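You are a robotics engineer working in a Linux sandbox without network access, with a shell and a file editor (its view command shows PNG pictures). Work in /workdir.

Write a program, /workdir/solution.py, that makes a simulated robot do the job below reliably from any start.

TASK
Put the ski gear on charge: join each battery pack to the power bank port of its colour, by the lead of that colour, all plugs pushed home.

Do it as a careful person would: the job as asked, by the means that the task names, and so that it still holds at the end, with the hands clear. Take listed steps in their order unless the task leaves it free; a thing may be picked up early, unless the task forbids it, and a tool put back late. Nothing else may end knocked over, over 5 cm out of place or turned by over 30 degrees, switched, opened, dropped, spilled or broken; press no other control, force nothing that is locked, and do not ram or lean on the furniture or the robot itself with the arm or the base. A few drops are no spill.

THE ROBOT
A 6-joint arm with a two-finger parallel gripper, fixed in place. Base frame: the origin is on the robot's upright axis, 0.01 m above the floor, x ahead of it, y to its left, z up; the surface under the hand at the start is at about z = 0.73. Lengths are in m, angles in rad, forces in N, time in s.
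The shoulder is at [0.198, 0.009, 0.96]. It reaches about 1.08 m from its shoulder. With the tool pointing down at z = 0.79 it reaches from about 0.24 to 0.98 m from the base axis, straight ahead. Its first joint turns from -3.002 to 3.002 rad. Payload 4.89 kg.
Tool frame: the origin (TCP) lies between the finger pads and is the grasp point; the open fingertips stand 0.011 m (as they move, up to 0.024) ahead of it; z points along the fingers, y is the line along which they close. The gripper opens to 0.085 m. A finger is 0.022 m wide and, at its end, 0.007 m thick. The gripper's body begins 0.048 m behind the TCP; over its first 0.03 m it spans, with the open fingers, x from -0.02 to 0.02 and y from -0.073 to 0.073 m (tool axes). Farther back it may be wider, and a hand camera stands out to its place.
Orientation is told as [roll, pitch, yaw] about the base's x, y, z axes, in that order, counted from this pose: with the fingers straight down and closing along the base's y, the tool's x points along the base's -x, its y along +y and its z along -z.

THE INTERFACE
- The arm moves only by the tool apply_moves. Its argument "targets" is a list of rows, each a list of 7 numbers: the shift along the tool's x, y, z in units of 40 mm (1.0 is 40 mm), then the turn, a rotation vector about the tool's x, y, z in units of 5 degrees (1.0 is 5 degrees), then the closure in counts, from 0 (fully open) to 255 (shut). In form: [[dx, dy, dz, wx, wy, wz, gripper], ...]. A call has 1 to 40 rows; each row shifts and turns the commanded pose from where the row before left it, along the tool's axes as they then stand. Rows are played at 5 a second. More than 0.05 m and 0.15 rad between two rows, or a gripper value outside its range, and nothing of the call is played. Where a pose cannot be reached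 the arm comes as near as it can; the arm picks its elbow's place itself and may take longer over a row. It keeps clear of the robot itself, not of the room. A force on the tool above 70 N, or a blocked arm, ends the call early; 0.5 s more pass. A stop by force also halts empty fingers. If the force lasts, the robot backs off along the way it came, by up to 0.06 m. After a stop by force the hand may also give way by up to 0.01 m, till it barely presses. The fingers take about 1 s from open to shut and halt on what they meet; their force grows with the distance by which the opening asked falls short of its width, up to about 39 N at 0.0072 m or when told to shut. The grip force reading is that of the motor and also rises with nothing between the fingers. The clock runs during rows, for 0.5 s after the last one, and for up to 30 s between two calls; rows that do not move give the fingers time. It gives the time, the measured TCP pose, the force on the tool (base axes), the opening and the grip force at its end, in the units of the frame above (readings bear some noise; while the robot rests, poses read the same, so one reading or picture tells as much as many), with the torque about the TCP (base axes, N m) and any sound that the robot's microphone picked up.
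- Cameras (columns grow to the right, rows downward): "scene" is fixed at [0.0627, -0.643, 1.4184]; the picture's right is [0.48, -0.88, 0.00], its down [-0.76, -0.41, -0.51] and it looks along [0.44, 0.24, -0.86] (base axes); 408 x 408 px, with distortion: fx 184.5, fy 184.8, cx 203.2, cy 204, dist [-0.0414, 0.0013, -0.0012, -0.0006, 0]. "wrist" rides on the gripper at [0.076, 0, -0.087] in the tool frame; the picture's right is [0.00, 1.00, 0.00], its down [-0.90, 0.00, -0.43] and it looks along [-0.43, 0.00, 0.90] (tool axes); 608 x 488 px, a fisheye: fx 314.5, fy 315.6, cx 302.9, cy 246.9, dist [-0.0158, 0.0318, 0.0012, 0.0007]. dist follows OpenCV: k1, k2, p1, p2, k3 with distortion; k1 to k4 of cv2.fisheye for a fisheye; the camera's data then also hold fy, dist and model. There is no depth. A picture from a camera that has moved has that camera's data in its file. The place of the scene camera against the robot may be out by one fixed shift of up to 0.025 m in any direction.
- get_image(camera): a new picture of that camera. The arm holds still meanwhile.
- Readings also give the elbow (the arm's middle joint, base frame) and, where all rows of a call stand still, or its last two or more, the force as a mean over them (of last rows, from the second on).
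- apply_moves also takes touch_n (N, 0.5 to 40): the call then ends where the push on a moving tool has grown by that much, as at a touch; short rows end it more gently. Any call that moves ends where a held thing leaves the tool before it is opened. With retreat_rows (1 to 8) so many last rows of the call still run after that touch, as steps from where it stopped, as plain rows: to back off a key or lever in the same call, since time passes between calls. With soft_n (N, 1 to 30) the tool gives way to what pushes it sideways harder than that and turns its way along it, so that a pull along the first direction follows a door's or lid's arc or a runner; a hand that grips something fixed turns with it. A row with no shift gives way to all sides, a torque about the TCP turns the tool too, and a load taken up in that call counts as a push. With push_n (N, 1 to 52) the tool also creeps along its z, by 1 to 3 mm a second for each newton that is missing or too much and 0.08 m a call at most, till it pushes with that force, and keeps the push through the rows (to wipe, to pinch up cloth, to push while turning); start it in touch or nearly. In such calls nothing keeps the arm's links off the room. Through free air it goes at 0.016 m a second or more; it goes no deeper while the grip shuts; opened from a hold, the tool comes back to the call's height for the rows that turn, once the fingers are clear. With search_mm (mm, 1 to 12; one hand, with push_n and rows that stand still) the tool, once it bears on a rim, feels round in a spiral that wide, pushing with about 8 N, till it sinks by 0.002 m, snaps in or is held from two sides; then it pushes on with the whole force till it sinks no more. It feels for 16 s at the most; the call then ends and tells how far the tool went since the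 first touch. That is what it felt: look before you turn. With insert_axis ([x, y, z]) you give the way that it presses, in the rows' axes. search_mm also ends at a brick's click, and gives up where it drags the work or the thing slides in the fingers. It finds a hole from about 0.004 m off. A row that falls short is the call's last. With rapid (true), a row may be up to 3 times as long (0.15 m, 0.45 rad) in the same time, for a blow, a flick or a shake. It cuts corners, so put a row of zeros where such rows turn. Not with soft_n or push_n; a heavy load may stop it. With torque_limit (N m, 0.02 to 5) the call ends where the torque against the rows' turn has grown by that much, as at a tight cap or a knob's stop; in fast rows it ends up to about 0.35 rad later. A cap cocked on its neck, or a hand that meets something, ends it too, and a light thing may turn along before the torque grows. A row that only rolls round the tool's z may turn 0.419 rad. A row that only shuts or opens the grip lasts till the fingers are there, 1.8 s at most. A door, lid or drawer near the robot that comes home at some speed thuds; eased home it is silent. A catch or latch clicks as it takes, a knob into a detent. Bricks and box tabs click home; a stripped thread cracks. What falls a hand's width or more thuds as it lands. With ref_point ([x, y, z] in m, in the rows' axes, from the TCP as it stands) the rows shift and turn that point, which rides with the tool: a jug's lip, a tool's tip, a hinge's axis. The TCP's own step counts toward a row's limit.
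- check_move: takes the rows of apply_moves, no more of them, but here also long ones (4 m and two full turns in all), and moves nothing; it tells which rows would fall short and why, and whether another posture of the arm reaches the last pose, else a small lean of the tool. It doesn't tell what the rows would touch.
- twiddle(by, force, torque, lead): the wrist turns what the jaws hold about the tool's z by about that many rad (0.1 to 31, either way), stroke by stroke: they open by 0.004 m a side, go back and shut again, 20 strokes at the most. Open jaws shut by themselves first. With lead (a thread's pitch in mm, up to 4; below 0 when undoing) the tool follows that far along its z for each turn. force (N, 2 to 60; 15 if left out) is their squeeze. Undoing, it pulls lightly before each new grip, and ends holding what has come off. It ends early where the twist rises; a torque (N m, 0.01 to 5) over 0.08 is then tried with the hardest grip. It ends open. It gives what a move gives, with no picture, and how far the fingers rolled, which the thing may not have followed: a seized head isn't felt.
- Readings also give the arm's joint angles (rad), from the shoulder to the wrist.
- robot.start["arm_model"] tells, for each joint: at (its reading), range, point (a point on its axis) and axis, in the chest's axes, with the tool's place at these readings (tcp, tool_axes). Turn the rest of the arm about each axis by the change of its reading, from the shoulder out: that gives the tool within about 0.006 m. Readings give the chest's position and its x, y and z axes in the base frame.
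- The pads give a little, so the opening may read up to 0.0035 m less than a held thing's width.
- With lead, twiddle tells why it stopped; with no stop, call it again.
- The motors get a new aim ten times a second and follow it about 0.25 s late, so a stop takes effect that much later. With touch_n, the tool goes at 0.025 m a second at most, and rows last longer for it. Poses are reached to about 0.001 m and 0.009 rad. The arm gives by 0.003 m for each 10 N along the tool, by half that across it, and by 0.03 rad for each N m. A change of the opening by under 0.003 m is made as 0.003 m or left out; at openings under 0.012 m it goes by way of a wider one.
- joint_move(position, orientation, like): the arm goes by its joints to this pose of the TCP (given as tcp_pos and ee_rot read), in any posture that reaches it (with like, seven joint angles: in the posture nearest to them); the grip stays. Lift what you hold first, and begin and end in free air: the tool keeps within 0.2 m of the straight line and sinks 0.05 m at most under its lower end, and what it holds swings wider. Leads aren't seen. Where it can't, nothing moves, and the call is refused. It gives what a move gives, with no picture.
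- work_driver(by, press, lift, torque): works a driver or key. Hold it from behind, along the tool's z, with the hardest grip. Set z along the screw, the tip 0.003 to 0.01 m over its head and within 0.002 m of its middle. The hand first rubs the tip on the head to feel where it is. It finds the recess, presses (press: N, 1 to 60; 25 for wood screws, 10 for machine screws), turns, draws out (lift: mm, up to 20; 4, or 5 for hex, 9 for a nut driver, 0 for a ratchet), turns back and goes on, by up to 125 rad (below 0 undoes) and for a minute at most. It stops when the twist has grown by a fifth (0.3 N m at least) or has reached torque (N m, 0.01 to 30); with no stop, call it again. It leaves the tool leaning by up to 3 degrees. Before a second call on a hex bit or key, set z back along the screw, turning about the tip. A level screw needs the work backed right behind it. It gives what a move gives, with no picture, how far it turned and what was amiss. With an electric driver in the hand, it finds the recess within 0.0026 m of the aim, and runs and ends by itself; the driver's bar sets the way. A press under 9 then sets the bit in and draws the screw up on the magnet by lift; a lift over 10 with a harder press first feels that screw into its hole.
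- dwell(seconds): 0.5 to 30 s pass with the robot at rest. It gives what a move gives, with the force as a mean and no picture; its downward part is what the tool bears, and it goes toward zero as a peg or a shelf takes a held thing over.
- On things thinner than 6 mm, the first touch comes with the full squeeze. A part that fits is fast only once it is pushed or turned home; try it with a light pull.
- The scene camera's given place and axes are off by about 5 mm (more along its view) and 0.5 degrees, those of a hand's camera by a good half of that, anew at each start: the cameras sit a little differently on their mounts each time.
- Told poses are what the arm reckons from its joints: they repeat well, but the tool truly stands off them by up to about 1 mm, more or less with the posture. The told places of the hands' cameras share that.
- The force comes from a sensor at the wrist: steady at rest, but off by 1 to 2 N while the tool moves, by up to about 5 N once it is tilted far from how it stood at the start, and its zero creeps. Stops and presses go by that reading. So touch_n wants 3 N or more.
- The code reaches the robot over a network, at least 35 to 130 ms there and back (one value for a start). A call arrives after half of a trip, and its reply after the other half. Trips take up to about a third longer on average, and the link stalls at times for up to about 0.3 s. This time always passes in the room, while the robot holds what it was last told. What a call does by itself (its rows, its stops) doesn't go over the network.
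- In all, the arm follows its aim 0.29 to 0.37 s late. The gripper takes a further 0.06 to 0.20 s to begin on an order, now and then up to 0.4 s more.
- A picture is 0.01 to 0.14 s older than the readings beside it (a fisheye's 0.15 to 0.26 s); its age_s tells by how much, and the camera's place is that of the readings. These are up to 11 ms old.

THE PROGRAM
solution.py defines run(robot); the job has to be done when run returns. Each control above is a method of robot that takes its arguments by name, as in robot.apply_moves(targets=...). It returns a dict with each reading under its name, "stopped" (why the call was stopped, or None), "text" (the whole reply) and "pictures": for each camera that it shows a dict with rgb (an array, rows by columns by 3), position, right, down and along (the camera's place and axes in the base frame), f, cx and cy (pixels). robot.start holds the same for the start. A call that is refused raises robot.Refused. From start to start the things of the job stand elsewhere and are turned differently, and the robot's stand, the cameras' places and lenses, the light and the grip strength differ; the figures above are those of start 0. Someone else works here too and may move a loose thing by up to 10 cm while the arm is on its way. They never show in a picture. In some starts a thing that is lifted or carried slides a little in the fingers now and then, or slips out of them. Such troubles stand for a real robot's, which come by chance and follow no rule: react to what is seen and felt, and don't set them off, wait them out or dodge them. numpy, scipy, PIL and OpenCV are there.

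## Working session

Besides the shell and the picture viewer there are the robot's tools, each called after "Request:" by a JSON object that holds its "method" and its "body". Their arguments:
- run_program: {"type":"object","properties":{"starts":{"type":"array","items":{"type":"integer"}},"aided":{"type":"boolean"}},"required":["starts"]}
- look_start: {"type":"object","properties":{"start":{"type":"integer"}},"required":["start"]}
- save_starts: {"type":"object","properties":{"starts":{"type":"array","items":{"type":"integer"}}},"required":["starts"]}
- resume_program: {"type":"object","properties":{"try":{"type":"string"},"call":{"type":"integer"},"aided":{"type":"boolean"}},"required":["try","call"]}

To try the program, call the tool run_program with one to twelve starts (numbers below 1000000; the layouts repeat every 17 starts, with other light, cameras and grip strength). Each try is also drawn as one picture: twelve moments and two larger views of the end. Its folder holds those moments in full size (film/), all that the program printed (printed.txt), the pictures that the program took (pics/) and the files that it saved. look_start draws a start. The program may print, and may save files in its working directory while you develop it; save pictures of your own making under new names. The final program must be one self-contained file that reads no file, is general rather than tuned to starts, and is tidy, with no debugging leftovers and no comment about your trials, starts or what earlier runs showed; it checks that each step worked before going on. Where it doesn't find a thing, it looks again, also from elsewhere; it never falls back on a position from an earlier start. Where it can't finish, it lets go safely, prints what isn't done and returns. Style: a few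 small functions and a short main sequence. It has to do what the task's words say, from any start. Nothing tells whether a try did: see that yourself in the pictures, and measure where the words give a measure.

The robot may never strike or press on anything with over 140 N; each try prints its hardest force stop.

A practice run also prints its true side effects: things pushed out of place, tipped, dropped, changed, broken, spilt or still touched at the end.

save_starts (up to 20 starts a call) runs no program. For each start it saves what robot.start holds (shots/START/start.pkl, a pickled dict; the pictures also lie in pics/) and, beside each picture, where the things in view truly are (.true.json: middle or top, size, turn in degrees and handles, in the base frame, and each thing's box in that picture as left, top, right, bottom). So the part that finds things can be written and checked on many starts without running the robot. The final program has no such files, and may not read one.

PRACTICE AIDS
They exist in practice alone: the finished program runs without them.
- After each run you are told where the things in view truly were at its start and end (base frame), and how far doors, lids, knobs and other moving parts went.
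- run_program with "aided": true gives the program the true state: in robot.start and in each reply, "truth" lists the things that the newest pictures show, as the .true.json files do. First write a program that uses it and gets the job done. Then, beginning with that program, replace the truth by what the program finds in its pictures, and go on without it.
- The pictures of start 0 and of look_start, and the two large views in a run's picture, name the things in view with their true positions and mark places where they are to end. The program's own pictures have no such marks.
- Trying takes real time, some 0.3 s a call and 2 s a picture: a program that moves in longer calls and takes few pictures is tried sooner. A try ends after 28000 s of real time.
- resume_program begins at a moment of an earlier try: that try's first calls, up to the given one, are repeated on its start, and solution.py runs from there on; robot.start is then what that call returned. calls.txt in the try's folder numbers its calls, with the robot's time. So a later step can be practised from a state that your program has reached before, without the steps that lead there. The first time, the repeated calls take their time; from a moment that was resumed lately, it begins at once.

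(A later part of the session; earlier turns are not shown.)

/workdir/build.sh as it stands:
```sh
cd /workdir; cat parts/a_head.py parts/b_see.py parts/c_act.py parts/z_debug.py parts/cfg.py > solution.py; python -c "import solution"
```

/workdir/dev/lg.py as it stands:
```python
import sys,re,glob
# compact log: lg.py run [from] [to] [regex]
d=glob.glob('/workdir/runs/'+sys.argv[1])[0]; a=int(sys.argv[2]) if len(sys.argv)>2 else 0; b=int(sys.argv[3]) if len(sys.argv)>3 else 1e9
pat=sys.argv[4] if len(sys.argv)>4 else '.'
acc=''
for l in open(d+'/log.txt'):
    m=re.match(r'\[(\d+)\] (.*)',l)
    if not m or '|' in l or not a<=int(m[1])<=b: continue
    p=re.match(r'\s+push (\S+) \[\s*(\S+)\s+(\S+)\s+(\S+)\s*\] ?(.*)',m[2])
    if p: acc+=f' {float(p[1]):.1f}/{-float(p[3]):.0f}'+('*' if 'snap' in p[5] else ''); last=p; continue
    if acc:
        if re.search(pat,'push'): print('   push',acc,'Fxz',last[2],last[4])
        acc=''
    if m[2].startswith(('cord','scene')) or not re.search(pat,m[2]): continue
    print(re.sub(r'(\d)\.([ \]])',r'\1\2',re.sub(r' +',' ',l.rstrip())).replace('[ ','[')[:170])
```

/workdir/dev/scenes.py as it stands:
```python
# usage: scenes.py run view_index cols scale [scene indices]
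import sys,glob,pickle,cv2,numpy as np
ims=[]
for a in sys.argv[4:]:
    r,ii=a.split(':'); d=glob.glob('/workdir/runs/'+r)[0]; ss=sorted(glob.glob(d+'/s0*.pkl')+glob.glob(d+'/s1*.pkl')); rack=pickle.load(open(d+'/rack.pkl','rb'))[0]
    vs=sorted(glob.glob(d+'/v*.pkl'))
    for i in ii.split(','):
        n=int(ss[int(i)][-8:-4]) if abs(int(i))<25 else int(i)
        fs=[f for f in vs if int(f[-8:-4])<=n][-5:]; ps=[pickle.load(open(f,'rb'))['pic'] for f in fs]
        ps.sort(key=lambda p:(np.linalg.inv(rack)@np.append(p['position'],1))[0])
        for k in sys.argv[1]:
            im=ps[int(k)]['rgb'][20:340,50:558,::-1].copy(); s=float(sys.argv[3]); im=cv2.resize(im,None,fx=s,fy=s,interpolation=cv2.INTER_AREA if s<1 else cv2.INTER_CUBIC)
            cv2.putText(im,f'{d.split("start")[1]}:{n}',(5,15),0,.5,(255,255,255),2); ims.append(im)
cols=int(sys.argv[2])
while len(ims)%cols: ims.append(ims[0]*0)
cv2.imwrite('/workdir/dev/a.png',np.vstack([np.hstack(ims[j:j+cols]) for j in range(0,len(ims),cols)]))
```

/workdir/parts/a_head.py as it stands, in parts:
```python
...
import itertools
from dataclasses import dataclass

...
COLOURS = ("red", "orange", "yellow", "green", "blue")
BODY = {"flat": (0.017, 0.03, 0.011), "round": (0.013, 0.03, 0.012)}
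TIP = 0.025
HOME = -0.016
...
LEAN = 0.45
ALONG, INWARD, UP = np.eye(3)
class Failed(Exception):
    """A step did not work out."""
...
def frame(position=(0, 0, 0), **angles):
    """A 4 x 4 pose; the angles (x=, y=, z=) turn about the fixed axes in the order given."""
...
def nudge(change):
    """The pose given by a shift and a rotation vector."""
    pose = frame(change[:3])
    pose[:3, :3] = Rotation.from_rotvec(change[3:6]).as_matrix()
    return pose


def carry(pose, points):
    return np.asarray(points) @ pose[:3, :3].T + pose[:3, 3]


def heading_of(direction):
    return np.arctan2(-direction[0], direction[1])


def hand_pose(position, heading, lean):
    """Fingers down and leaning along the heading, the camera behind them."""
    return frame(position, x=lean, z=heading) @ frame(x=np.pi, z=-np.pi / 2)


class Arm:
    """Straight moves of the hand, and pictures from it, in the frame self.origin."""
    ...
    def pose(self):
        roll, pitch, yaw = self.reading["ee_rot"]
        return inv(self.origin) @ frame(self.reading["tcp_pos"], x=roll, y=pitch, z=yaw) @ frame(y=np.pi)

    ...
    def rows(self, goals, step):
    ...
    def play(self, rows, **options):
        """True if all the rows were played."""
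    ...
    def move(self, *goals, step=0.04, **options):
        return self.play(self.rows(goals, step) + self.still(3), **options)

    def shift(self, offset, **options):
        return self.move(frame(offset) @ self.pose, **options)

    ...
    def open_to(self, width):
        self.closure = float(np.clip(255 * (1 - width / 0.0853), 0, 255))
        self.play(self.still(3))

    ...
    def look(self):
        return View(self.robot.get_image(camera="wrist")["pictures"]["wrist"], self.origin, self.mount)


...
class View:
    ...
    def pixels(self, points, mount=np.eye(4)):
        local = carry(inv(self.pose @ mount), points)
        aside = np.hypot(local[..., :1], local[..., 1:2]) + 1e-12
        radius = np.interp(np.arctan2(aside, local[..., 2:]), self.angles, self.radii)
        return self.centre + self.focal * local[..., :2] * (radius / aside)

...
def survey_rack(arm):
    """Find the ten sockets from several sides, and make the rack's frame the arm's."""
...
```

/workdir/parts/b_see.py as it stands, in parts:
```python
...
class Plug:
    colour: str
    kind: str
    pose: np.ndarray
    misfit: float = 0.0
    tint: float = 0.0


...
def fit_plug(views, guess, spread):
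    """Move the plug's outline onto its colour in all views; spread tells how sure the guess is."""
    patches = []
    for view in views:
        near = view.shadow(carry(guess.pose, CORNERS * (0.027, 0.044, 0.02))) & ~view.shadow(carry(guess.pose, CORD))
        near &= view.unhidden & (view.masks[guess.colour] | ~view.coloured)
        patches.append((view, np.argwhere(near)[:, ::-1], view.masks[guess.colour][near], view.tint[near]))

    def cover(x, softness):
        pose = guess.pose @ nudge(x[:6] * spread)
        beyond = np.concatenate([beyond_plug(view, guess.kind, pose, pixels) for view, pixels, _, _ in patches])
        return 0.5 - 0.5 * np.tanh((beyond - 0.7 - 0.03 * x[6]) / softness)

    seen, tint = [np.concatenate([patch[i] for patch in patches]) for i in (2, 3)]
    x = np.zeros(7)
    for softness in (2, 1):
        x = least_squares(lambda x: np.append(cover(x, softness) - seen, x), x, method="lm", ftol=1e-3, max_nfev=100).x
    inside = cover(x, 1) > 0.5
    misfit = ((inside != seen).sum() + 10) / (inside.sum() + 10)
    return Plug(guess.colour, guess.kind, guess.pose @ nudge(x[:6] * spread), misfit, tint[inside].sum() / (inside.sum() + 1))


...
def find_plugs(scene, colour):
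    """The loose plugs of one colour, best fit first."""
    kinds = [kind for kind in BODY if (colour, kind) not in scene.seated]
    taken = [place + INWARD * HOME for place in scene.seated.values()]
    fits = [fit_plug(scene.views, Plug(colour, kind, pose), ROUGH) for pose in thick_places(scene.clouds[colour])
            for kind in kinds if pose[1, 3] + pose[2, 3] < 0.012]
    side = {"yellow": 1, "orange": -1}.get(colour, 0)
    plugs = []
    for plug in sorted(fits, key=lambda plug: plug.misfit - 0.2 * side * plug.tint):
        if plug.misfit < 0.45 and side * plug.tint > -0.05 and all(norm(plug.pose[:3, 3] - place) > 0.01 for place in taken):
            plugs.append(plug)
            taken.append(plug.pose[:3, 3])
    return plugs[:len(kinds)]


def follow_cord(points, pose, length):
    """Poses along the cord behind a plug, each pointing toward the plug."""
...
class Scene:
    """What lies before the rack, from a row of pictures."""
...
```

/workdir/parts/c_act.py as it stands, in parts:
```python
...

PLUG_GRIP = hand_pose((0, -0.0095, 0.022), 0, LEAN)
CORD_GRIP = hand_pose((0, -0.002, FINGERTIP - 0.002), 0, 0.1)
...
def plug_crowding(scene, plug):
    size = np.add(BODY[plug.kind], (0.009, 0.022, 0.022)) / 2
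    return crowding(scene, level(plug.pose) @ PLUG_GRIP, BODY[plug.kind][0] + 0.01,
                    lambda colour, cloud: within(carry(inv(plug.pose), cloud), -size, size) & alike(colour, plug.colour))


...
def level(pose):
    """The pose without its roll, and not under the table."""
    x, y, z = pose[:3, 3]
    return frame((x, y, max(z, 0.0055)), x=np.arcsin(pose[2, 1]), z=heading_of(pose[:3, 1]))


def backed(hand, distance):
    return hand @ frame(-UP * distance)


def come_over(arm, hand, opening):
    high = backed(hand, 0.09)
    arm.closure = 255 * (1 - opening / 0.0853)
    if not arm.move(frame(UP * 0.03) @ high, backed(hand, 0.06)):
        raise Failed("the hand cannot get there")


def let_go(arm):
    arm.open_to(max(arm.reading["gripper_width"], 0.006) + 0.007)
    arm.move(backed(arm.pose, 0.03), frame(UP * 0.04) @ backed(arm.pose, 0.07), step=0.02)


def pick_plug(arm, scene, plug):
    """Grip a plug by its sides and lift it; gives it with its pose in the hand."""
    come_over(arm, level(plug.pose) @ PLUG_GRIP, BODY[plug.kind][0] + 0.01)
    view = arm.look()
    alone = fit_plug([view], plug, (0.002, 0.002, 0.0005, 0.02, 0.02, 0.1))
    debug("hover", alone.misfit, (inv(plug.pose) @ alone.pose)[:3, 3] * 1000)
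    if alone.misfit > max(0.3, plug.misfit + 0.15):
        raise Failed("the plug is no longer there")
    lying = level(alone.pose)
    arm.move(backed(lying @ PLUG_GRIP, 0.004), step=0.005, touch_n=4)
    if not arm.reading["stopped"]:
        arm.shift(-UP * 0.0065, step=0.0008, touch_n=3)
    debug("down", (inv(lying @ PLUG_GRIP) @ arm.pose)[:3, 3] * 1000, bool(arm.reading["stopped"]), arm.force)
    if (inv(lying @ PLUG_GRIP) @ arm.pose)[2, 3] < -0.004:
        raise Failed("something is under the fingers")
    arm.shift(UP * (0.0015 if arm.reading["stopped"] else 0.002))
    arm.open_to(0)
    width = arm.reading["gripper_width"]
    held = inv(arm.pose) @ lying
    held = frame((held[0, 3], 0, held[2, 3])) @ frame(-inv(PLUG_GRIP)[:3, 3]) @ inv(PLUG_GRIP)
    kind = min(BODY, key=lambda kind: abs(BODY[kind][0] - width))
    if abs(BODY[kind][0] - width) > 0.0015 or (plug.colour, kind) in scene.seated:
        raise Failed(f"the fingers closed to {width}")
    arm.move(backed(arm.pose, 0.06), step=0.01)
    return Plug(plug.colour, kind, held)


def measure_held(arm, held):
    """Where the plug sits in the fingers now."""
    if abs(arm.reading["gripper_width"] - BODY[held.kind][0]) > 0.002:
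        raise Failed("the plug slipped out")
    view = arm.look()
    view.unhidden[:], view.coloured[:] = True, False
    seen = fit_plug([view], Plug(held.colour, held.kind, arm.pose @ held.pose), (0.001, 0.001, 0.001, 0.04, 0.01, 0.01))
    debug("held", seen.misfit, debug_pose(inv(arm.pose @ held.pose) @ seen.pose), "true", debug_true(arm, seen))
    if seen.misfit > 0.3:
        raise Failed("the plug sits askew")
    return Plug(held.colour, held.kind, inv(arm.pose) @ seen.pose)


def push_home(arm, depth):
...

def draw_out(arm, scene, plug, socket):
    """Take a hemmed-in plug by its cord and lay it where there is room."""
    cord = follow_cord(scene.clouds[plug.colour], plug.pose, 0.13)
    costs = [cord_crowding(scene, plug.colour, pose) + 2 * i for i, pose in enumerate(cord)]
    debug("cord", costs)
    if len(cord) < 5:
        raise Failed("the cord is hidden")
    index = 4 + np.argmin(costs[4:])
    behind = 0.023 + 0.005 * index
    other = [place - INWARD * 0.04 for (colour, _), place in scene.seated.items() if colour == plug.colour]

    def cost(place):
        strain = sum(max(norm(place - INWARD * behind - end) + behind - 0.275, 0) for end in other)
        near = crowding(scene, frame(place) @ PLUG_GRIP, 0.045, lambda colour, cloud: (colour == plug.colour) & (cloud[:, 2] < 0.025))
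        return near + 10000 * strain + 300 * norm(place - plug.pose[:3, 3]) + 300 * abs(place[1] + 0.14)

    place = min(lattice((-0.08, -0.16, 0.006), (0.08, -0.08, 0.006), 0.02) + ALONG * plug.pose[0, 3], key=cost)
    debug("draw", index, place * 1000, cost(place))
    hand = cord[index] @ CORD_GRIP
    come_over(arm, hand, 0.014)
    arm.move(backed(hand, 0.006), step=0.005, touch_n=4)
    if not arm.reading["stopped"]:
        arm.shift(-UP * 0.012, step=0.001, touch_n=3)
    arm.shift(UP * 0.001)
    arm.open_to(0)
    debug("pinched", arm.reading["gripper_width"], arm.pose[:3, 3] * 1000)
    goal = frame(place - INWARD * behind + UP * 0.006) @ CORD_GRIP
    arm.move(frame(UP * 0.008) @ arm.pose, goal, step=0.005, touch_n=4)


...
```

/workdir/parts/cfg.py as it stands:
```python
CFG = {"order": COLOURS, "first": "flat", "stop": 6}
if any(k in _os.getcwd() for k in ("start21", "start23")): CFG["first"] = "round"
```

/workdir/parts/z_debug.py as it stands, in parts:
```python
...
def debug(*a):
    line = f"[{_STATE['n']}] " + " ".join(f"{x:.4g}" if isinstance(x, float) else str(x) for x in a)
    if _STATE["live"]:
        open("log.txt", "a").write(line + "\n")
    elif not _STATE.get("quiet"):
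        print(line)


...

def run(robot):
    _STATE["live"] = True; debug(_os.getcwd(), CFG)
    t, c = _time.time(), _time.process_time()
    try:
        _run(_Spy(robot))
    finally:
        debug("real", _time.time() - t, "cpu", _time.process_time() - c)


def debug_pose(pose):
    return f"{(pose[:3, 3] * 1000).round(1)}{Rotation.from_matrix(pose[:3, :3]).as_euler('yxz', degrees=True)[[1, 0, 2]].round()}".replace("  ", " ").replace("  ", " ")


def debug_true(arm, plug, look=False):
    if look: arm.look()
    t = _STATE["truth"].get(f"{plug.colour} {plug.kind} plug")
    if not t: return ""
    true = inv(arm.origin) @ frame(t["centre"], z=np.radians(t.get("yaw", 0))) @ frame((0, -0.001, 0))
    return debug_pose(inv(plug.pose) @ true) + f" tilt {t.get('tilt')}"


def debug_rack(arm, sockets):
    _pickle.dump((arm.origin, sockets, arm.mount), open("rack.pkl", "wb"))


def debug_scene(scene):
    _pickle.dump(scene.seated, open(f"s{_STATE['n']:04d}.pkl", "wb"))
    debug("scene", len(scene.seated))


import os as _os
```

```bash
cd /workdir && python - <<'EOF'
import re
s=open('parts/b_see.py').read()
s=s.replace('''    pose: np.ndarray
    misfit''','''    pose: np.ndarray
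    roll: float = 0.0
    misfit''')
s=s.replace('''        pose = guess.pose @ nudge(x[:6] * spread)
        beyond''','''        pose = guess.pose @ nudge(x[:6] * spread) @ nudge((0, 0, 0, 0, guess.roll, 0))
        beyond''')
s=s.replace('''    return Plug(guess.colour, guess.kind, guess.pose @ nudge(x[:6] * spread), misfit, tint[inside].sum() / (inside.sum() + 1))''',
'''    return replace(guess, pose=guess.pose @ nudge(x[:6] * spread), misfit=misfit, tint=tint[inside].sum() / (inside.sum() + 1))''')
s=s.replace('''        if plug.misfit < 0.45 and side''','''        limit = 0.45 if len(follow_cord(scene.clouds[colour], plug.pose, 0.05)) > 5 else 0.22
        if plug.misfit < limit and side''')
open('parts/b_see.py','w').write(s)
s=open('parts/a_head.py').read()
s=s.replace('from dataclasses import dataclass','from dataclasses import dataclass, replace')
open('parts/a_head.py','w').write(s)
s=open('parts/c_act.py').read()
a=s.index('def pick_plug'); b=s.index('def draw_out')
s=s[:a]+'''def pick_plug(arm, scene, plug):
    """Grip a plug by its sides and lift it; gives it with its pose in the hand."""
    come_over(arm, level(plug.pose) @ PLUG_GRIP, BODY[plug.kind][0] + 0.01)
    again = fit_plug([arm.look()], plug, (0.002, 0.002, 0.0005, 0.02, 0.02, 0.1))
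    debug("hover", again.misfit, (inv(plug.pose) @ again.pose)[:3, 3] * 1000)
    if again.misfit > max(0.3, plug.misfit + 0.15):
        raise Failed("the plug is no longer there")
    lying = level(again.pose if norm((again.pose - plug.pose)[:3, 3]) > 0.0025 else plug.pose)
    arm.move(backed(lying @ PLUG_GRIP, 0.005), step=0.005, touch_n=4)
    if not arm.reading["stopped"]:
        arm.move(lying @ PLUG_GRIP, step=0.001, touch_n=4)
    debug("down", (inv(lying @ PLUG_GRIP) @ arm.pose)[:3, 3] * 1000, bool(arm.reading["stopped"]), arm.force)
    if (inv(lying @ PLUG_GRIP) @ arm.pose)[2, 3] < -0.004:
        raise Failed("something is under the fingers")
    if arm.reading["stopped"]:
        arm.shift(UP * 0.001)
    arm.open_to(0)
    width = arm.reading["gripper_width"]
    ways = [Plug(plug.colour, kind, inv(PLUG_GRIP), roll) for kind, roll in HOLDS if (plug.colour, kind) not in scene.seated]
    held = min(ways, key=lambda way: abs(breadth(way) - width) + 0.0003 * (way.kind != plug.kind))
    debug("grip", width, held.kind, held.roll)
    if abs(breadth(held) - width) > 0.0015:
        raise Failed("the fingers did not close on the plug alone")
    held.pose[:3, 3] = (inv(arm.pose) @ lying)[:3, 3] * (1, 0, 1)
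    arm.move(backed(arm.pose, 0.06), step=0.01)
    return held


def breadth(plug):
    return BODY[plug.kind][0] * np.cos(plug.roll) + BODY[plug.kind][2] * np.sin(plug.roll)


def measure_held(arm, held):
    """Where the plug sits in the fingers now. The pads mirror it, so its pitch is taken from a middle strip."""
    width = arm.reading["gripper_width"]
    held = min((replace(held, roll=roll) for kind, roll in HOLDS if kind == held.kind), key=lambda way: abs(breadth(way) - width))
    if abs(breadth(held) - width) > 0.002:
        raise Failed("the plug slipped out")
    view = arm.look()
    view.unhidden[:], view.coloured[:] = True, False
    seen = fit_plug([view], replace(held, pose=arm.pose @ held.pose), (0.002, 0, 0.002, 0, 0, 0))
    sides = view.pixels(carry(seen.pose, np.outer((-1, 1), ALONG * (width / 2 - 0.0018))))[:, 0]
    view.unhidden[:] = abs(np.arange(view.unhidden.shape[1]) - sides.mean()) < np.ptp(sides) / 2
    seen = fit_plug([view], seen, (0, 0, 0.003, 0.2, 0, 0))
    debug("held", seen.misfit, debug_pose(inv(arm.pose @ held.pose) @ seen.pose), "true", debug_true(arm, seen))
    if seen.misfit > 0.3:
        raise Failed("the plug sits askew")
    return replace(held, pose=inv(arm.pose) @ seen.pose)


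def relax(arm, idle):
    """Give way till the hand neither pushes nor pulls."""
    for _ in range(3):
        if norm(arm.force - idle) > 2:
            arm.shift((arm.force - idle) * (0.00012, 0.00027, 0.00018) - UP * (arm.force - idle)[1] * 0.00004, step=0.004)


def push_home(arm):
    """Push in short steps, giving way sideways, till the plug has snapped in and goes no deeper."""
    heard, idle, start, friction = len(arm.sounds), arm.force, arm.pose[1, 3], 0
    for _ in range(16):
        x, y, z = arm.force - idle
        debug("   push", (arm.pose[1, 3] - start) * 1000, arm.force - idle, arm.sounds[heard:], arm.reading["torque"] @ arm.origin[:3, :3])
        if "snap" not in arm.sounds[heard:]:
            friction = -y
        if -y > min(max(friction + 8, 20), 36):
            break
        arm.play(arm.rows([frame((x * 0.00012, 0.002, z * 0.0002 - 0.0001)) @ arm.pose], 0.0011))
    relax(arm, idle)
    return "snap" in arm.sounds[heard:]


def plug_in(arm, held, socket):
    before = frame((socket[0] - 0.05 * np.sign(socket[0]) * (held.kind == "round"), -0.1, 0.06), x=-0.25)

    def hand(*offset):
        return frame(socket - INWARD * TIP + offset) @ inv(held.pose)

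    for rise in (0, 0.0012, -0.0012):
        arm.move(before @ inv(held.pose), step=0.012)
        held = measure_held(arm, held)
        arm.move(hand(0, -0.025, 0.022), hand(0, -0.006, 0.02), hand(0, -0.004, rise), hand(0, -0.001, rise), step=0.008)
        debug("before", debug_true(arm, Plug(held.colour, held.kind, frame(socket - INWARD * TIP)), True), arm.force)
        if push_home(arm):
            debug("after", debug_true(arm, Plug(held.colour, held.kind, frame(socket + INWARD * HOME)), True), arm.force)
            return
        arm.move(hand(0, -0.008, 0), hand(0, -0.012, 0.022), step=0.005)
    raise Failed("the plug did not go in")


def put_back(arm, plug):
    """Lay a plug that is still in the fingers where it was taken from."""
    if arm.pose[2, 3] > 0.05 and arm.closure == 255 and arm.reading["gripper_width"] > 0.002:
        hand = level(plug.pose) @ PLUG_GRIP
        arm.move(backed(hand, 0.06), step=0.012)
        arm.move(backed(hand, 0.003), step=0.005, touch_n=4)


'''+s[b:]
s=s.replace('PLUG_GRIP = hand_pose((0, -0.0095, 0.022), 0, LEAN)','''HOLDS = (("flat", 0), ("round", 0), ("round", np.pi / 4), ("round", np.pi / 2))
PLUG_GRIP = hand_pose((0, -0.0095, 0.0205), 0, LEAN)''')
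s=s.replace('''    """The pose without its roll, and not under the table."""
    x, y, z = pose[:3, 3]
    return frame((x, y, max(z, 0.0055)), x=np.arcsin(pose[2, 1]), z=heading_of(pose[:3, 1]))''','''    """The pose without its roll or a slight pitch, and not under the table."""
    x, y, z = pose[:3, 3]
    return frame((x, y, max(z, 0.0055)), x=np.arcsin(pose[2, 1]) * (abs(pose[2, 1]) > 0.05), z=heading_of(pose[:3, 1]))''')
a=s.index('def run(robot)')
s=s[:a]+'''def run(robot):
    arm = Arm(robot)
    sockets, seated = survey_rack(arm), {}
    debug_rack(arm, sockets)
    draws, fails = 0, dict.fromkeys(COLOURS, 0)
    for _ in range(CFG["cycles"]):
        scene = Scene(arm, seated)
        todo = [colour for colour in CFG["order"] if fails[colour] < 2 and any((colour, kind) not in seated for kind in BODY)]
        if not todo:
            break
        colour = todo[0]
        plugs = find_plugs(scene, colour)
        for plug in plugs:
            debug("==", colour, plug.kind, plug.misfit, debug_pose(plug.pose), "crowd", plug_crowding(scene, plug), "true", debug_true(arm, plug))
        if not plugs:
            debug("FAILED none found", colour)
            fails[colour] += 2
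            continue
        plug = min(plugs, key=lambda plug: plug.kind != CFG["first"])
        try:
            if plug_crowding(scene, plug) > 50 and draws < 2:
                draws += 1
                draw_out(arm, scene, plug, sockets[colour, plug.kind])
            else:
                draws = 0
                held = pick_plug(arm, scene, plug)
                plug_in(arm, held, sockets[colour, held.kind])
                seated[colour, held.kind] = sockets[colour, held.kind]
        except Failed as failure:
            debug("FAILED", failure)
            fails[colour] += 1
            put_back(arm, plug)
        let_go(arm)
    print("seated", len(seated))
'''
open('parts/c_act.py','w').write(s)
s=open('parts/z_debug.py').read()
s=s.replace('''frame(t["centre"], z=np.radians(t.get("yaw", 0)))''','''frame(t["centre"], x=np.radians(t.get("tilt", 90) - 90), z=np.radians(t.get("yaw", 0)))''').replace(''' + f" tilt {t.get('tilt')}"''','')
open('parts/z_debug.py','w').write(s)
open('parts/cfg.py','w').write('''

import os as _os
CFG = {"order": COLOURS, "first": "flat", "cycles": 18}
if int(_os.getcwd().split("start")[-1]) % 2 if "start" in _os.getcwd() else 0: CFG["order"] = ("red", "orange", "yellow", "blue", "green")
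''')
EOF
sh build.sh
```

```text
(no output)
```

Request:
{"method": "run_program", "body": {"starts": [0,1,2,3,4,5,6,7], "aided": true}}

```text
start 0: the program ran to its end; ended at 780 s after 475 calls; force stops 0; side effects: none; picture: runs/012_start0/film.png
truly, at the start (base frame, m): red charging lead middle [0.652, -0.309, 0.734]; red flat plug middle [0.736, -0.363, 0.736], turned -141.0 degrees; red round plug middle [0.706, -0.399, 0.736], turned -137.0 degrees; orange charging lead middle [0.819, -0.198, 0.733]; orange flat plug middle [0.831, -0.299, 0.736], turned 174.0 degrees; orange round plug middle [0.786, -0.294, 0.736], turned 174.0 degrees; yellow charging lead middle [0.616, -0.268, 0.733]; yellow flat plug middle [0.646, -0.364, 0.736], turned -171.0 degrees; yellow round plug middle [0.601, -0.369, 0.736], turned -175.0 degrees; blue charging lead middle [0.515, -0.276, 0.733]; blue flat plug middle [0.562, -0.366, 0.736], turned -166.0 degrees; blue round plug middle [0.517, -0.378, 0.736], turned -166.0 degrees; green charging lead middle [0.47, -0.341, 0.733]; green flat plug middle [0.478, -0.445, 0.736], turned 158.0 degrees; green round plug middle [0.435, -0.428, 0.736], turned 158.0 degrees; carousel post middle [0.218, -0.6, 0.81], turned -167.0 degrees
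truly, at the end (base frame, m): red charging lead middle [0.748, -0.366, 0.758]; red flat plug middle [0.641, -0.446, 0.775], turned -167.0 degrees; red round plug middle [0.88, -0.39, 0.775], turned -164.0 degrees; orange charging lead middle [0.764, -0.327, 0.757]; orange flat plug middle [0.857, -0.308, 0.743], turned -165.0 degrees; orange round plug middle [0.816, -0.404, 0.775], turned 16.0 degrees; yellow charging lead middle [0.663, -0.364, 0.758]; yellow flat plug middle [0.608, -0.454, 0.775], turned -167.0 degrees; yellow round plug middle [0.754, -0.42, 0.776], turned -166.0 degrees; blue charging lead middle [0.481, -0.386, 0.756]; blue flat plug middle [0.542, -0.47, 0.776], turned -168.0 degrees; blue round plug middle [0.462, -0.489, 0.776], turned -167.0 degrees; green charging lead middle [0.461, -0.401, 0.759]; green flat plug middle [0.575, -0.462, 0.775], turned -166.0 degrees; green round plug middle [0.399, -0.504, 0.776], turned -167.0 degrees; nougat middle [0.983, -0.2, 0.74], turned -74.0 degrees
seated 10

start 1: the program ran to its end; ended at 831 s after 481 calls; force stops 0; side effects: none; picture: runs/012_start1/film.png
truly, at the start (base frame, m): red charging lead middle [0.553, -0.497, 0.748]; red flat plug middle [0.583, -0.594, 0.751], turned -176.0 degrees; red round plug middle [0.537, -0.597, 0.752], turned -176.0 degrees; orange charging lead middle [0.737, -0.543, 0.748]; orange flat plug middle [0.725, -0.644, 0.751], turned 160.0 degrees; orange round plug middle [0.681, -0.629, 0.752], turned 160.0 degrees; yellow charging lead middle [0.462, -0.506, 0.748]; yellow flat plug middle [0.496, -0.601, 0.751], turned -173.0 degrees; yellow round plug middle [0.451, -0.607, 0.752], turned -173.0 degrees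; blue charging lead middle [0.364, -0.52, 0.749]; blue flat plug middle [0.375, -0.621, 0.751], turned 174.0 degrees; blue round plug middle [0.329, -0.616, 0.752], turned 174.0 degrees; green charging lead middle [0.355, -0.458, 0.749]; green flat plug middle [0.302, -0.545, 0.752], turned 134.0 degrees; green round plug middle [0.268, -0.512, 0.752], turned 135.0 degrees
truly, at the end (base frame, m): red charging lead middle [0.596, -0.627, 0.782]; red flat plug middle [0.469, -0.664, 0.791], turned 174.0 degrees; red round plug middle [0.713, -0.686, 0.791], turned 176.0 degrees; orange charging lead middle [0.581, -0.598, 0.772]; orange flat plug middle [0.502, -0.667, 0.791], turned 175.0 degrees; orange round plug middle [0.649, -0.68, 0.791], turned 175.0 degrees; yellow charging lead middle [0.521, -0.593, 0.779]; yellow flat plug middle [0.435, -0.661, 0.791], turned 174.0 degrees; yellow round plug middle [0.584, -0.674, 0.792], turned 175.0 degrees; blue charging lead middle [0.341, -0.557, 0.77]; blue flat plug middle [0.367, -0.655, 0.791], turned 175.0 degrees; blue round plug middle [0.285, -0.648, 0.791], turned 175.0 degrees; green charging lead middle [0.351, -0.479, 0.749]; green flat plug middle [0.261, -0.536, 0.752], turned 115.0 degrees; green round plug middle [0.267, -0.512, 0.752], turned 130.0 degrees; carousel post middle [0.018, -0.677, 0.825], turned 175.0 degrees
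seated 8

start 2: the program ran to its end; ended at 1085 s after 631 calls; force stops 0; side effects: none; picture: runs/012_start2/film.png
truly, at the start (base frame, m): red charging lead middle [0.462, -0.641, 0.75]; red flat plug middle [0.499, -0.736, 0.753], turned -172.0 degrees; red round plug middle [0.454, -0.743, 0.753], turned -172.0 degrees; orange charging lead middle [0.58, -0.635, 0.75]; orange flat plug middle [0.61, -0.732, 0.753], turned -175.0 degrees; orange round plug middle [0.564, -0.736, 0.753], turned -175.0 degrees; yellow charging lead middle [0.376, -0.626, 0.75]; yellow flat plug middle [0.396, -0.726, 0.753], turned 179.0 degrees; yellow round plug middle [0.35, -0.725, 0.753], turned 179.0 degrees; blue charging lead middle [0.282, -0.605, 0.751]; blue flat plug middle [0.307, -0.705, 0.753], turned -177.0 degrees; blue round plug middle [0.264, -0.703, 0.754], turned -177.0 degrees; green charging lead middle [0.218, -0.639, 0.752]; green flat plug middle [0.202, -0.738, 0.753], turned 161.0 degrees; green round plug middle [0.159, -0.724, 0.753], turned 159.0 degrees
truly, at the end (base frame, m): red charging lead middle [0.503, -0.752, 0.784]; red flat plug middle [0.376, -0.788, 0.792], turned 173.0 degrees; red round plug middle [0.619, -0.813, 0.793], turned 175.0 degrees; orange charging lead middle [0.497, -0.714, 0.794]; orange flat plug middle [0.409, -0.791, 0.792], turned 174.0 degrees; orange round plug middle [0.555, -0.807, 0.792], turned -85.0 degrees; yellow charging lead middle [0.268, -0.653, 0.752]; yellow flat plug middle [0.369, -0.727, 0.753], turned -149.0 degrees; yellow round plug middle [0.275, -0.682, 0.754], turned -72.0 degrees; blue charging lead middle [0.214, -0.703, 0.778]; blue flat plug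 middle [0.273, -0.777, 0.793], turned 175.0 degrees; blue round plug middle [0.192, -0.769, 0.793], turned 174.0 degrees; green charging lead middle [0.223, -0.693, 0.769]; green flat plug middle [0.307, -0.781, 0.792], turned 175.0 degrees; green round plug middle [0.128, -0.762, 0.792], turned 172.0 degrees; forest scene leaflet middle [0.241, -0.974, 0.88], turned -6.0 degrees
seated 8

start 3: the program ran to its end; ended at 793 s after 473 calls; force stops 0; side effects: none; picture: runs/012_start3/film.png
truly, at the start (base frame, m): red charging lead middle [0.569, -0.524, 0.733]; red flat plug middle [0.625, -0.609, 0.736], turned -160.0 degrees; red round plug middle [0.581, -0.625, 0.736], turned -160.0 degrees; orange charging lead middle [0.665, -0.451, 0.733]; orange flat plug middle [0.7, -0.547, 0.736], turned -173.0 degrees; orange round plug middle [0.654, -0.553, 0.736], turned -173.0 degrees; yellow charging lead middle [0.438, -0.511, 0.735]; yellow flat plug middle [0.509, -0.571, 0.736], turned -149.0 degrees; yellow round plug middle [0.479, -0.612, 0.736], turned -153.0 degrees; blue charging lead middle [0.409, -0.524, 0.733]; blue flat plug middle [0.425, -0.624, 0.736], turned 180.0 degrees; blue round plug middle [0.379, -0.621, 0.736], turned 176.0 degrees; green charging lead middle [0.303, -0.508, 0.733]; green flat plug middle [0.3, -0.61, 0.736], turned 165.0 degrees; green round plug middle [0.255, -0.598, 0.736], turned 165.0 degrees
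truly, at the end (base frame, m): red charging lead middle [0.603, -0.602, 0.766]; red flat plug middle [0.49, -0.671, 0.775], turned -171.0 degrees; red round plug middle [0.732, -0.63, 0.775], turned -170.0 degrees; orange charging lead middle [0.582, -0.579, 0.756]; orange flat plug middle [0.523, -0.665, 0.775], turned -171.0 degrees; orange round plug middle [0.668, -0.641, 0.775], turned -171.0 degrees; yellow charging lead middle [0.536, -0.593, 0.765]; yellow flat plug middle [0.456, -0.676, 0.775], turned -171.0 degrees; yellow round plug middle [0.604, -0.651, 0.776], turned -171.0 degrees; blue charging lead middle [0.335, -0.599, 0.755]; blue flat plug middle [0.389, -0.687, 0.775], turned -172.0 degrees; blue round plug middle [0.308, -0.701, 0.775], turned -171.0 degrees; green charging lead middle [0.165, -0.513, 0.732]; green flat plug middle [0.213, -0.592, 0.736], turned -163.0 degrees; green round plug middle [0.202, -0.61, 0.736], turned -150.0 degrees; nougat middle [0.847, -0.447, 0.74], turned -78.0 degrees
seated 8

start 4: the program ran to its end; ended at 910 s after 542 calls; force stops 1, the hardest at 81 N; side effects: none; picture: runs/012_start4/film.png
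truly, at the start (base frame, m): red charging lead middle [0.433, -0.541, 0.744]; red flat plug middle [0.415, -0.641, 0.747], turned 157.0 degrees; red round plug middle [0.373, -0.623, 0.747], turned 157.0 degrees; orange charging lead middle [0.565, -0.609, 0.744]; orange flat plug middle [0.536, -0.707, 0.747], turned 151.0 degrees; orange round plug middle [0.496, -0.684, 0.747], turned 151.0 degrees; yellow charging lead middle [0.287, -0.527, 0.744]; yellow flat plug middle [0.322, -0.622, 0.747], turned -173.0 degrees; yellow round plug middle [0.277, -0.628, 0.747], turned -173.0 degrees; blue charging lead middle [0.173, -0.525, 0.744]; blue flat plug middle [0.199, -0.623, 0.747], turned -178.0 degrees; blue round plug middle [0.153, -0.625, 0.747], turned -178.0 degrees; green charging lead middle [0.1, -0.47, 0.744]; green flat plug middle [0.095, -0.571, 0.747], turned 164.0 degrees; green round plug middle [0.051, -0.558, 0.747], turned 164.0 degrees; forest scene leaflet middle [0.107, -0.849, 0.874], turned -14.0 degrees
truly, at the end (base frame, m): red charging lead middle [0.397, -0.665, 0.781]; red flat plug middle [0.265, -0.683, 0.786], turned 166.0 degrees; red round plug middle [0.504, -0.742, 0.787], turned 167.0 degrees; orange charging lead middle [0.504, -0.555, 0.747]; orange flat plug middle [0.554, -0.643, 0.752], turned 174.0 degrees; orange round plug middle [0.421, -0.647, 0.747], turned 144.0 degrees; yellow charging lead middle [0.339, -0.632, 0.775]; yellow flat plug middle [0.233, -0.674, 0.786], turned 164.0 degrees; yellow round plug middle [0.378, -0.71, 0.788], turned 166.0 degrees; blue charging lead middle [0.164, -0.513, 0.774]; blue flat plug middle [0.166, -0.657, 0.787], turned 167.0 degrees; blue round plug middle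 [0.103, -0.532, 0.747], turned 174.0 degrees; green charging lead middle [0.1, -0.476, 0.758]; green flat plug middle [0.144, -0.372, 0.668], turned 125.0 degrees; green round plug middle [0.024, -0.622, 0.787], turned 166.0 degrees; carousel post middle [-0.181, -0.626, 0.821], turned 166.0 degrees
seated 7

start 5: the program ran to its end; ended at 847 s after 503 calls; force stops 0; side effects: none; picture: runs/012_start5/film.png
truly, at the start (base frame, m): red charging lead middle [0.422, -0.474, 0.738]; red flat plug middle [0.42, -0.575, 0.741], turned 166.0 degrees; red round plug middle [0.375, -0.564, 0.742], turned 166.0 degrees; orange charging lead middle [0.586, -0.544, 0.738]; orange flat plug middle [0.54, -0.635, 0.741], turned 140.0 degrees; orange round plug middle [0.505, -0.605, 0.742], turned 140.0 degrees; yellow charging lead middle [0.283, -0.511, 0.738]; yellow flat plug middle [0.295, -0.609, 0.741], turned -180.0 degrees; yellow round plug middle [0.249, -0.61, 0.742], turned -180.0 degrees; blue charging lead middle [0.219, -0.422, 0.739]; blue flat plug middle [0.247, -0.525, 0.741], turned -175.0 degrees; blue round plug middle [0.202, -0.516, 0.742], turned -175.0 degrees; green charging lead middle [0.162, -0.423, 0.739]; green flat plug middle [0.156, -0.522, 0.741], turned 163.0 degrees; green round plug middle [0.111, -0.514, 0.742], turned 162.0 degrees; forest scene leaflet middle [0.123, -0.813, 0.869], turned -13.0 degrees
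truly, at the end (base frame, m): red charging lead middle [0.408, -0.624, 0.773]; red flat plug middle [0.278, -0.644, 0.781], turned 167.0 degrees; orange charging lead middle [0.397, -0.593, 0.762]; orange flat plug middle [0.311, -0.651, 0.781], turned 167.0 degrees; orange round plug middle [0.454, -0.683, 0.781], turned 168.0 degrees; yellow charging lead middle [0.337, -0.577, 0.768]; yellow flat plug middle [0.245, -0.636, 0.781], turned 166.0 degrees; yellow round plug middle [0.391, -0.668, 0.782], turned 168.0 degrees; blue charging lead middle [0.139, -0.519, 0.819]; blue flat plug middle [0.177, -0.62, 0.782], turned 172.0 degrees; blue round plug middle [0.098, -0.603, 0.783], turned 168.0 degrees; green charging lead middle [0.213, -0.503, 0.75]; green flat plug middle [0.211, -0.629, 0.781], turned 168.0 degrees; green round plug middle [0.088, -0.491, 0.742], turned 103.0 degrees; carousel post middle [-0.17, -0.598, 0.815], turned 167.0 degrees; forest scene leaflet middle [0.123, -0.813, 0.869], turned -13.0 degrees
seated 9

start 6: the program ran to its end; ended at 756 s after 476 calls; force stops 0; side effects: none; picture: runs/012_start6/film.png
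truly, at the start (base frame, m): red charging lead middle [0.43, -0.494, 0.733]; red flat plug middle [0.456, -0.592, 0.737], turned -179.0 degrees; red round plug middle [0.41, -0.594, 0.737], turned -179.0 degrees; orange charging lead middle [0.509, -0.563, 0.734]; orange flat plug middle [0.534, -0.662, 0.737], turned -179.0 degrees; orange round plug middle [0.488, -0.663, 0.737], turned -179.0 degrees; yellow charging lead middle [0.352, -0.51, 0.734]; yellow flat plug middle [0.356, -0.611, 0.737], turned 169.0 degrees; yellow round plug middle [0.311, -0.603, 0.737], turned 169.0 degrees; blue charging lead middle [0.177, -0.531, 0.734]; blue flat plug middle [0.237, -0.605, 0.737], turned -162.0 degrees; blue round plug middle [0.197, -0.637, 0.737], turned -155.0 degrees; green charging lead middle [0.146, -0.511, 0.734]; green flat plug middle [0.146, -0.613, 0.737], turned 170.0 degrees; green round plug middle [0.102, -0.602, 0.737], turned 168.0 degrees; carousel post middle [-0.127, -0.689, 0.811], turned 173.0 degrees
truly, at the end (base frame, m): red charging lead middle [0.452, -0.66, 0.769]; red flat plug middle [0.323, -0.694, 0.776], turned 171.0 degrees; red round plug middle [0.566, -0.725, 0.777], turned 173.0 degrees; orange charging lead middle [0.446, -0.623, 0.775]; orange flat plug middle [0.357, -0.698, 0.776], turned 172.0 degrees; orange round plug middle [0.502, -0.717, 0.777], turned 76.0 degrees; yellow charging lead middle [0.299, -0.548, 0.734]; yellow flat plug middle [0.363, -0.615, 0.737], turned -165.0 degrees; yellow round plug middle [0.311, -0.662, 0.737], turned -164.0 degrees; blue charging lead middle [0.174, -0.519, 0.735]; blue flat plug middle [0.193, -0.611, 0.737], turned 180.0 degrees; blue round plug middle [0.178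, -0.622, 0.737], turned -172.0 degrees; green charging lead middle [0.172, -0.589, 0.755]; green flat plug middle [0.255, -0.685, 0.776], turned 174.0 degrees; green round plug middle [0.076, -0.662, 0.776], turned 172.0 degrees; carousel post middle [-0.127, -0.689, 0.811], turned 173.0 degrees
seated 6

start 7: the program ran to its end; ended at 684 s after 397 calls; force stops 0; side effects: none; picture: runs/012_start7/film.png
truly, at the start (base frame, m): red charging lead middle [0.627, -0.427, 0.744]; red flat plug middle [0.602, -0.526, 0.747], turned 152.0 degrees; red round plug middle [0.562, -0.504, 0.748], turned 151.0 degrees; orange charging lead middle [0.694, -0.46, 0.744]; orange flat plug middle [0.715, -0.559, 0.747], turned -180.0 degrees; orange round plug middle [0.669, -0.559, 0.748], turned -180.0 degrees; yellow charging lead middle [0.507, -0.429, 0.744]; yellow flat plug middle [0.513, -0.53, 0.747], turned 170.0 degrees; yellow round plug middle [0.467, -0.522, 0.748], turned 170.0 degrees; blue charging lead middle [0.347, -0.424, 0.744]; blue flat plug middle [0.381, -0.52, 0.747], turned -173.0 degrees; blue round plug middle [0.336, -0.525, 0.748], turned -173.0 degrees; green charging lead middle [0.221, -0.447, 0.744]; green flat plug middle [0.257, -0.542, 0.747], turned -172.0 degrees; green round plug middle [0.212, -0.548, 0.748], turned -172.0 degrees; carousel post middle [0.032, -0.677, 0.821], turned -177.0 degrees
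truly, at the end (base frame, m): red charging lead middle [0.597, -0.544, 0.78]; red flat plug middle [0.476, -0.6, 0.787], turned -179.0 degrees; red round plug middle [0.721, -0.587, 0.787], turned -176.0 degrees; orange charging lead middle [0.584, -0.508, 0.78]; orange flat plug middle [0.51, -0.598, 0.787], turned -179.0 degrees; orange round plug middle [0.656, -0.59, 0.787], turned 52.0 degrees; yellow charging lead middle [0.41, -0.388, 0.744]; yellow flat plug middle [0.432, -0.478, 0.747], turned -179.0 degrees; yellow round plug middle [0.417, -0.492, 0.748], turned -169.0 degrees; blue charging lead middle [0.329, -0.512, 0.766]; blue flat plug middle [0.374, -0.606, 0.786], turned -177.0 degrees; blue round plug middle [0.292, -0.61, 0.787], turned -177.0 degrees; green charging lead middle [0.31, -0.522, 0.772]; green flat plug middle [0.408, -0.604, 0.787], turned -176.0 degrees; green round plug middle [0.227, -0.614, 0.787], turned -177.0 degrees; nougat middle [0.855, -0.417, 0.752], turned -84.0 degrees
seated 8
```

```bash
cd /workdir/dev && python scenes.py 2 2 1.2 '012_start0:-1' '012_start1:-1' '012_start2:-1' '012_start3:-1' '012_start4:-1' '012_start5:-1' '012_start6:-1' '012_start7:-1'; for s in 0 1 2 3 4 5 6 7; do echo "--- $s"; python lg.py 012_start$s 0 9999 'FAILED|HEARD|draw|pinched|^==' | sed 's/ true.*//' | awk '{printf "%s ; ", $0} END {print ""}' | sed -E 's/\[[-0-9. ]+\]\[[-0-9 ]+\]//g; s/== //g; s/ +/ /g; s/(0\.[0-9][0-9])[0-9]+ crowd/\1/g; s/ \[[-0-9.]+ [-0-9. ]+\]//g'; done
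```

```text
--- 0
[28] red flat 0.06 11 ; [28] red round 0.07 0 ; [64] red round 0.10 0 ; [101] orange round 0.10 0 ; [101] orange flat 0.11 13 ; [137] orange round 0.10 84 ; [137] draw 4 22.21 ; [142] pinched 0.0025 ; [155] orange round 0.07 0 ; [192] yellow round 0.06 0 ; [192] yellow flat 0.11 135 ; [192] draw 12 37.17 ; [197] pinched 0.0025 ; [201] HEARD pop, thud ; [210] yellow round 0.05 0 ; [210] yellow flat 0.09 60 ; [210] draw 14 23.79 ; [215] pinched 0.0025 ; [228] yellow round 0.08 0 ; [228] yellow flat 0.07 8 ; [263] yellow round 0.08 0 ; [299] green flat 0.05 0 ; [299] green round 0.05 2 ; [334] green round 0.06 0 ; [371] blue flat 0.07 0 ; [371] blue round 0.08 179 ; [422] blue round 0.13 70 ; [422] draw 12 20.68 ; [427] pinched 0.0014 ; [440] blue round 0.10 0 ; 
--- 1
[28] red round 0.07 1 ; [28] red flat 0.07 0 ; [64] red round 0.08 3 ; [102] orange flat 0.09 96 ; [102] orange round 0.11 157 ; [102] draw 4 24.65 ; [107] pinched 0.0027 ; [120] orange flat 0.07 12 ; [120] orange round 0.09 105 ; [156] orange round 0.08 25 ; [194] yellow round 0.07 224 ; [194] yellow flat 0.06 27 ; [257] FAILED the plug did not go in ; [271] yellow round 0.06 24 ; [271] yellow flat 0.06 118 ; [271] draw 4 18.01 ; [276] pinched 0.0027 ; [289] yellow round 0.06 1 ; [289] yellow flat 0.07 0 ; [326] yellow round 0.24 4109 ; [326] draw 6 30.96 ; [331] pinched 0.0024 ; [344] yellow round 0.08 0 ; [381] blue round 0.08 0 ; [381] blue flat 0.08 6 ; [418] blue round 0.15 125 ; [418] draw 4 27.06 ; [423] pinched 0.0027 ; [436] blue round 0.13 0 ; [471] FAILED none found green ; 
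--- 2
[28] red flat 0.05 0 ; [28] red round 0.07 0 ; [65] red round 0.07 0 ; [99] orange round 0.10 118 ; [99] orange flat 0.10 24 ; [134] orange round 0.11 52 ; [134] draw 4 15.4 ; [139] pinched 0.0027 ; [152] orange round 0.08 14 ; [188] yellow round 0.07 0 ; [188] yellow flat 0.09 0 ; [213] FAILED the plug sits askew ; [227] yellow round 0.08 0 ; [227] yellow flat 0.09 0 ; [257] FAILED the plug sits askew ; [271] green round 0.10 0 ; [271] green round 0.13 1 ; [321] FAILED the plug did not go in ; [335] green round 0.12 5 ; [335] green flat 0.12 28 ; [373] green round 0.10 1 ; [409] blue flat 0.27 687 ; [409] draw 22 32.16 ; [414] pinched 0.0024 ; [427] blue round 0.25 125 ; [427] draw 14 30.07 ; [432] pinched 0.0016 ; [445] blue flat 0.21 88 ; [445] blue round 0.33 148 ; [502] FAILED the plug did not go in ; [516] blue flat 0.17 202 ; [516] blue round 0.18 386 ; [516] draw 5 11.43 ; [521] pinched 0.0027 ; [534] blue flat 0.07 0 ; [534] blue round 0.09 486 ; [570] blue round 0.23 886 ; [570] draw 9 18.16 ; [575] pinched 0 ; [588] blue round 0.17 1238 ; [588] draw 8 19.67 ; [593] pinched 0.0027 ; [606] blue round 0.09 151 ; 
--- 3
[28] red flat 0.06 0 ; [28] red round 0.06 3 ; [63] red round 0.06 0 ; [103] orange round 0.10 6 ; [103] orange flat 0.08 7 ; [139] orange round 0.13 38 ; [174] yellow flat 0.22 94 ; [174] yellow flat 0.24 124 ; [174] draw 4 14.63 ; [179] pinched 0.0029 ; [192] yellow flat 0.08 0 ; [192] yellow round 0.09 0 ; [228] yellow round 0.18 2222 ; [228] draw 15 24.77 ; [233] pinched 0.002 ; [246] yellow round 0.12 353 ; [246] draw 17 37.02 ; [251] pinched 0.002 ; [264] yellow round 0.12 3 ; [299] blue flat 0.06 0 ; [299] blue round 0.07 0 ; [336] blue round 0.22 23 ; [371] green round 0.05 8 ; [371] green flat 0.07 312 ; [371] draw 16 25.11 ; [376] pinched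 0.0013 ; [389] green round 0.17 33 ; [389] green flat 0.27 433 ; [389] draw 6 26.26 ; [394] pinched 0.0023 ; [407] green flat 0.27 608 ; [410] FAILED something is under the fingers ; [422] green flat 0.27 606 ; [422] draw 15 12.99 ; [427] pinched 0 ; [440] green flat 0.27 591 ; [440] draw 15 13.02 ; [445] pinched 0 ; [458] green flat 0.27 595 ; [461] FAILED something is under the fingers ; 
--- 4
[28] red flat 0.06 5 ; [28] red round 0.08 37 ; [65] red round 0.06 1 ; [102] orange flat 0.14 98 ; [102] orange round 0.17 331 ; [102] draw 4 24.84 ; [107] pinched 0.0028 ; [120] orange round 0.09 197 ; [120] orange flat 0.15 25 ; [186] FAILED the plug did not go in ; [200] orange flat 0.10 0 ; [200] orange round 0.09 1 ; [245] FAILED the plug sits askew ; [259] yellow round 0.08 0 ; [259] yellow flat 0.13 16 ; [296] yellow round 0.18 2424 ; [296] draw 9 25.61 ; [301] pinched 0.0024 ; [314] yellow round 0.29 270 ; [314] draw 4 15.09 ; [319] pinched 0.0028 ; [332] yellow round 0.15 0 ; [370] green flat 0.09 0 ; [370] green round 0.10 0 ; [405] green round 0.10 0 ; [441] blue round 0.08 0 ; [441] blue flat 0.10 1754 ; [441] draw 11 25.35 ; [446] pinched 0.0012 ; [459] blue flat 0.07 0 ; [459] blue round 0.12 275 ; [496] blue round 0.18 480 ; [496] draw 4 29.9 ; [501] pinched 0.0028 ; [514] blue round 0.12 115 ; [514] draw 4 24.49 ; [519] pinched 0.0028 ; [523] HEARD pop, thud ; [532] FAILED none found blue ; 
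--- 5
[28] red flat 0.07 2 ; [28] red round 0.08 0 ; [64] red round 0.13 0 ; [102] orange flat 0.09 113 ; [102] orange round 0.10 2 ; [102] draw 4 25.41 ; [107] pinched 0.0027 ; [120] orange round 0.08 43 ; [120] orange flat 0.08 37 ; [155] orange round 0.11 18 ; [190] yellow round 0.08 220 ; [190] yellow flat 0.11 5273 ; [190] draw 4 26.27 ; [195] pinched 0.0027 ; [208] yellow round 0.08 285 ; [208] yellow flat 0.10 145 ; [208] draw 4 15.72 ; [213] pinched 0.0027 ; [226] yellow round 0.08 290 ; [226] yellow flat 0.09 0 ; [261] yellow round 0.30 3495 ; [261] draw 4 34.48 ; [266] pinched 0.0027 ; [279] yellow round 0.09 0 ; [316] blue flat 0.31 180 ; [316] blue round 0.32 212 ; [316] draw 4 12.28 ; [321] pinched 0.0027 ; [334] blue round 0.06 11 ; [334] blue flat 0.06 0 ; [370] blue round 0.17 177 ; [370] draw 22 459.5 ; [375] pinched 0.0024 ; [388] blue round 0.08 92 ; [388] draw 4 30.96 ; [393] pinched 0.0016 ; [406] blue round 0.06 414 ; [442] green flat 0.10 281 ; [442] green round 0.15 235 ; [442] draw 8 21.32 ; [447] pinched 0.0024 ; [460] green flat 0.05 3 ; [460] green round 0.15 215 ; [495] green round 0.10 202 ; [495] draw 4 16.61 ; [500] pinched 0.0027 ; 
--- 6
[28] red flat 0.06 2 ; [28] red round 0.06 0 ; [64] red round 0.07 16 ; [115] orange flat 0.09 117 ; [115] orange round 0.14 723 ; [115] draw 4 19.42 ; [120] pinched 0.0029 ; [133] orange flat 0.08 0 ; [133] orange round 0.13 186 ; [169] orange round 0.10 58 ; [169] draw 4 12.7 ; [174] pinched 0.0029 ; [187] orange round 0.11 32 ; [223] yellow round 0.07 0 ; [223] yellow flat 0.08 0 ; [283] FAILED the plug did not go in ; [297] yellow flat 0.10 0 ; [297] yellow round 0.12 125 ; [362] FAILED the plug did not go in ; [376] green flat 0.04 0 ; [376] green round 0.07 0 ; [412] green round 0.06 0 ; [448] blue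 round 0.07 0 ; [448] blue flat 0.07 795 ; [448] draw 6 36.01 ; [453] pinched 0.0024 ; [466] FAILED none found blue ; 
--- 7
[28] red flat 0.07 28 ; [28] red round 0.09 0 ; [64] red round 0.07 7 ; [101] orange flat 0.13 4620 ; [101] orange round 0.16 crowd 2176 ; [101] draw 4 29.14 ; [106] pinched 0.0028 ; [119] orange flat 0.10 21 ; [119] orange round 0.17 614 ; [154] orange round 0.09 122 ; [154] draw 5 17.44 ; [159] pinched 0.0028 ; [172] orange round 0.14 30 ; [209] yellow round 0.07 0 ; [209] yellow flat 0.10 151 ; [209] draw 4 29.57 ; [214] pinched 0.0028 ; [227] FAILED none found yellow ; [237] blue flat 0.08 0 ; [237] blue round 0.08 0 ; [272] blue round 0.11 0 ; [307] green round 0.08 0 ; [307] green flat 0.09 7 ; [344] green round 0.09 65 ; [344] draw 8 18.42 ; [349] pinched 0.0019 ; [362] green round 0.08 0 ; 
```

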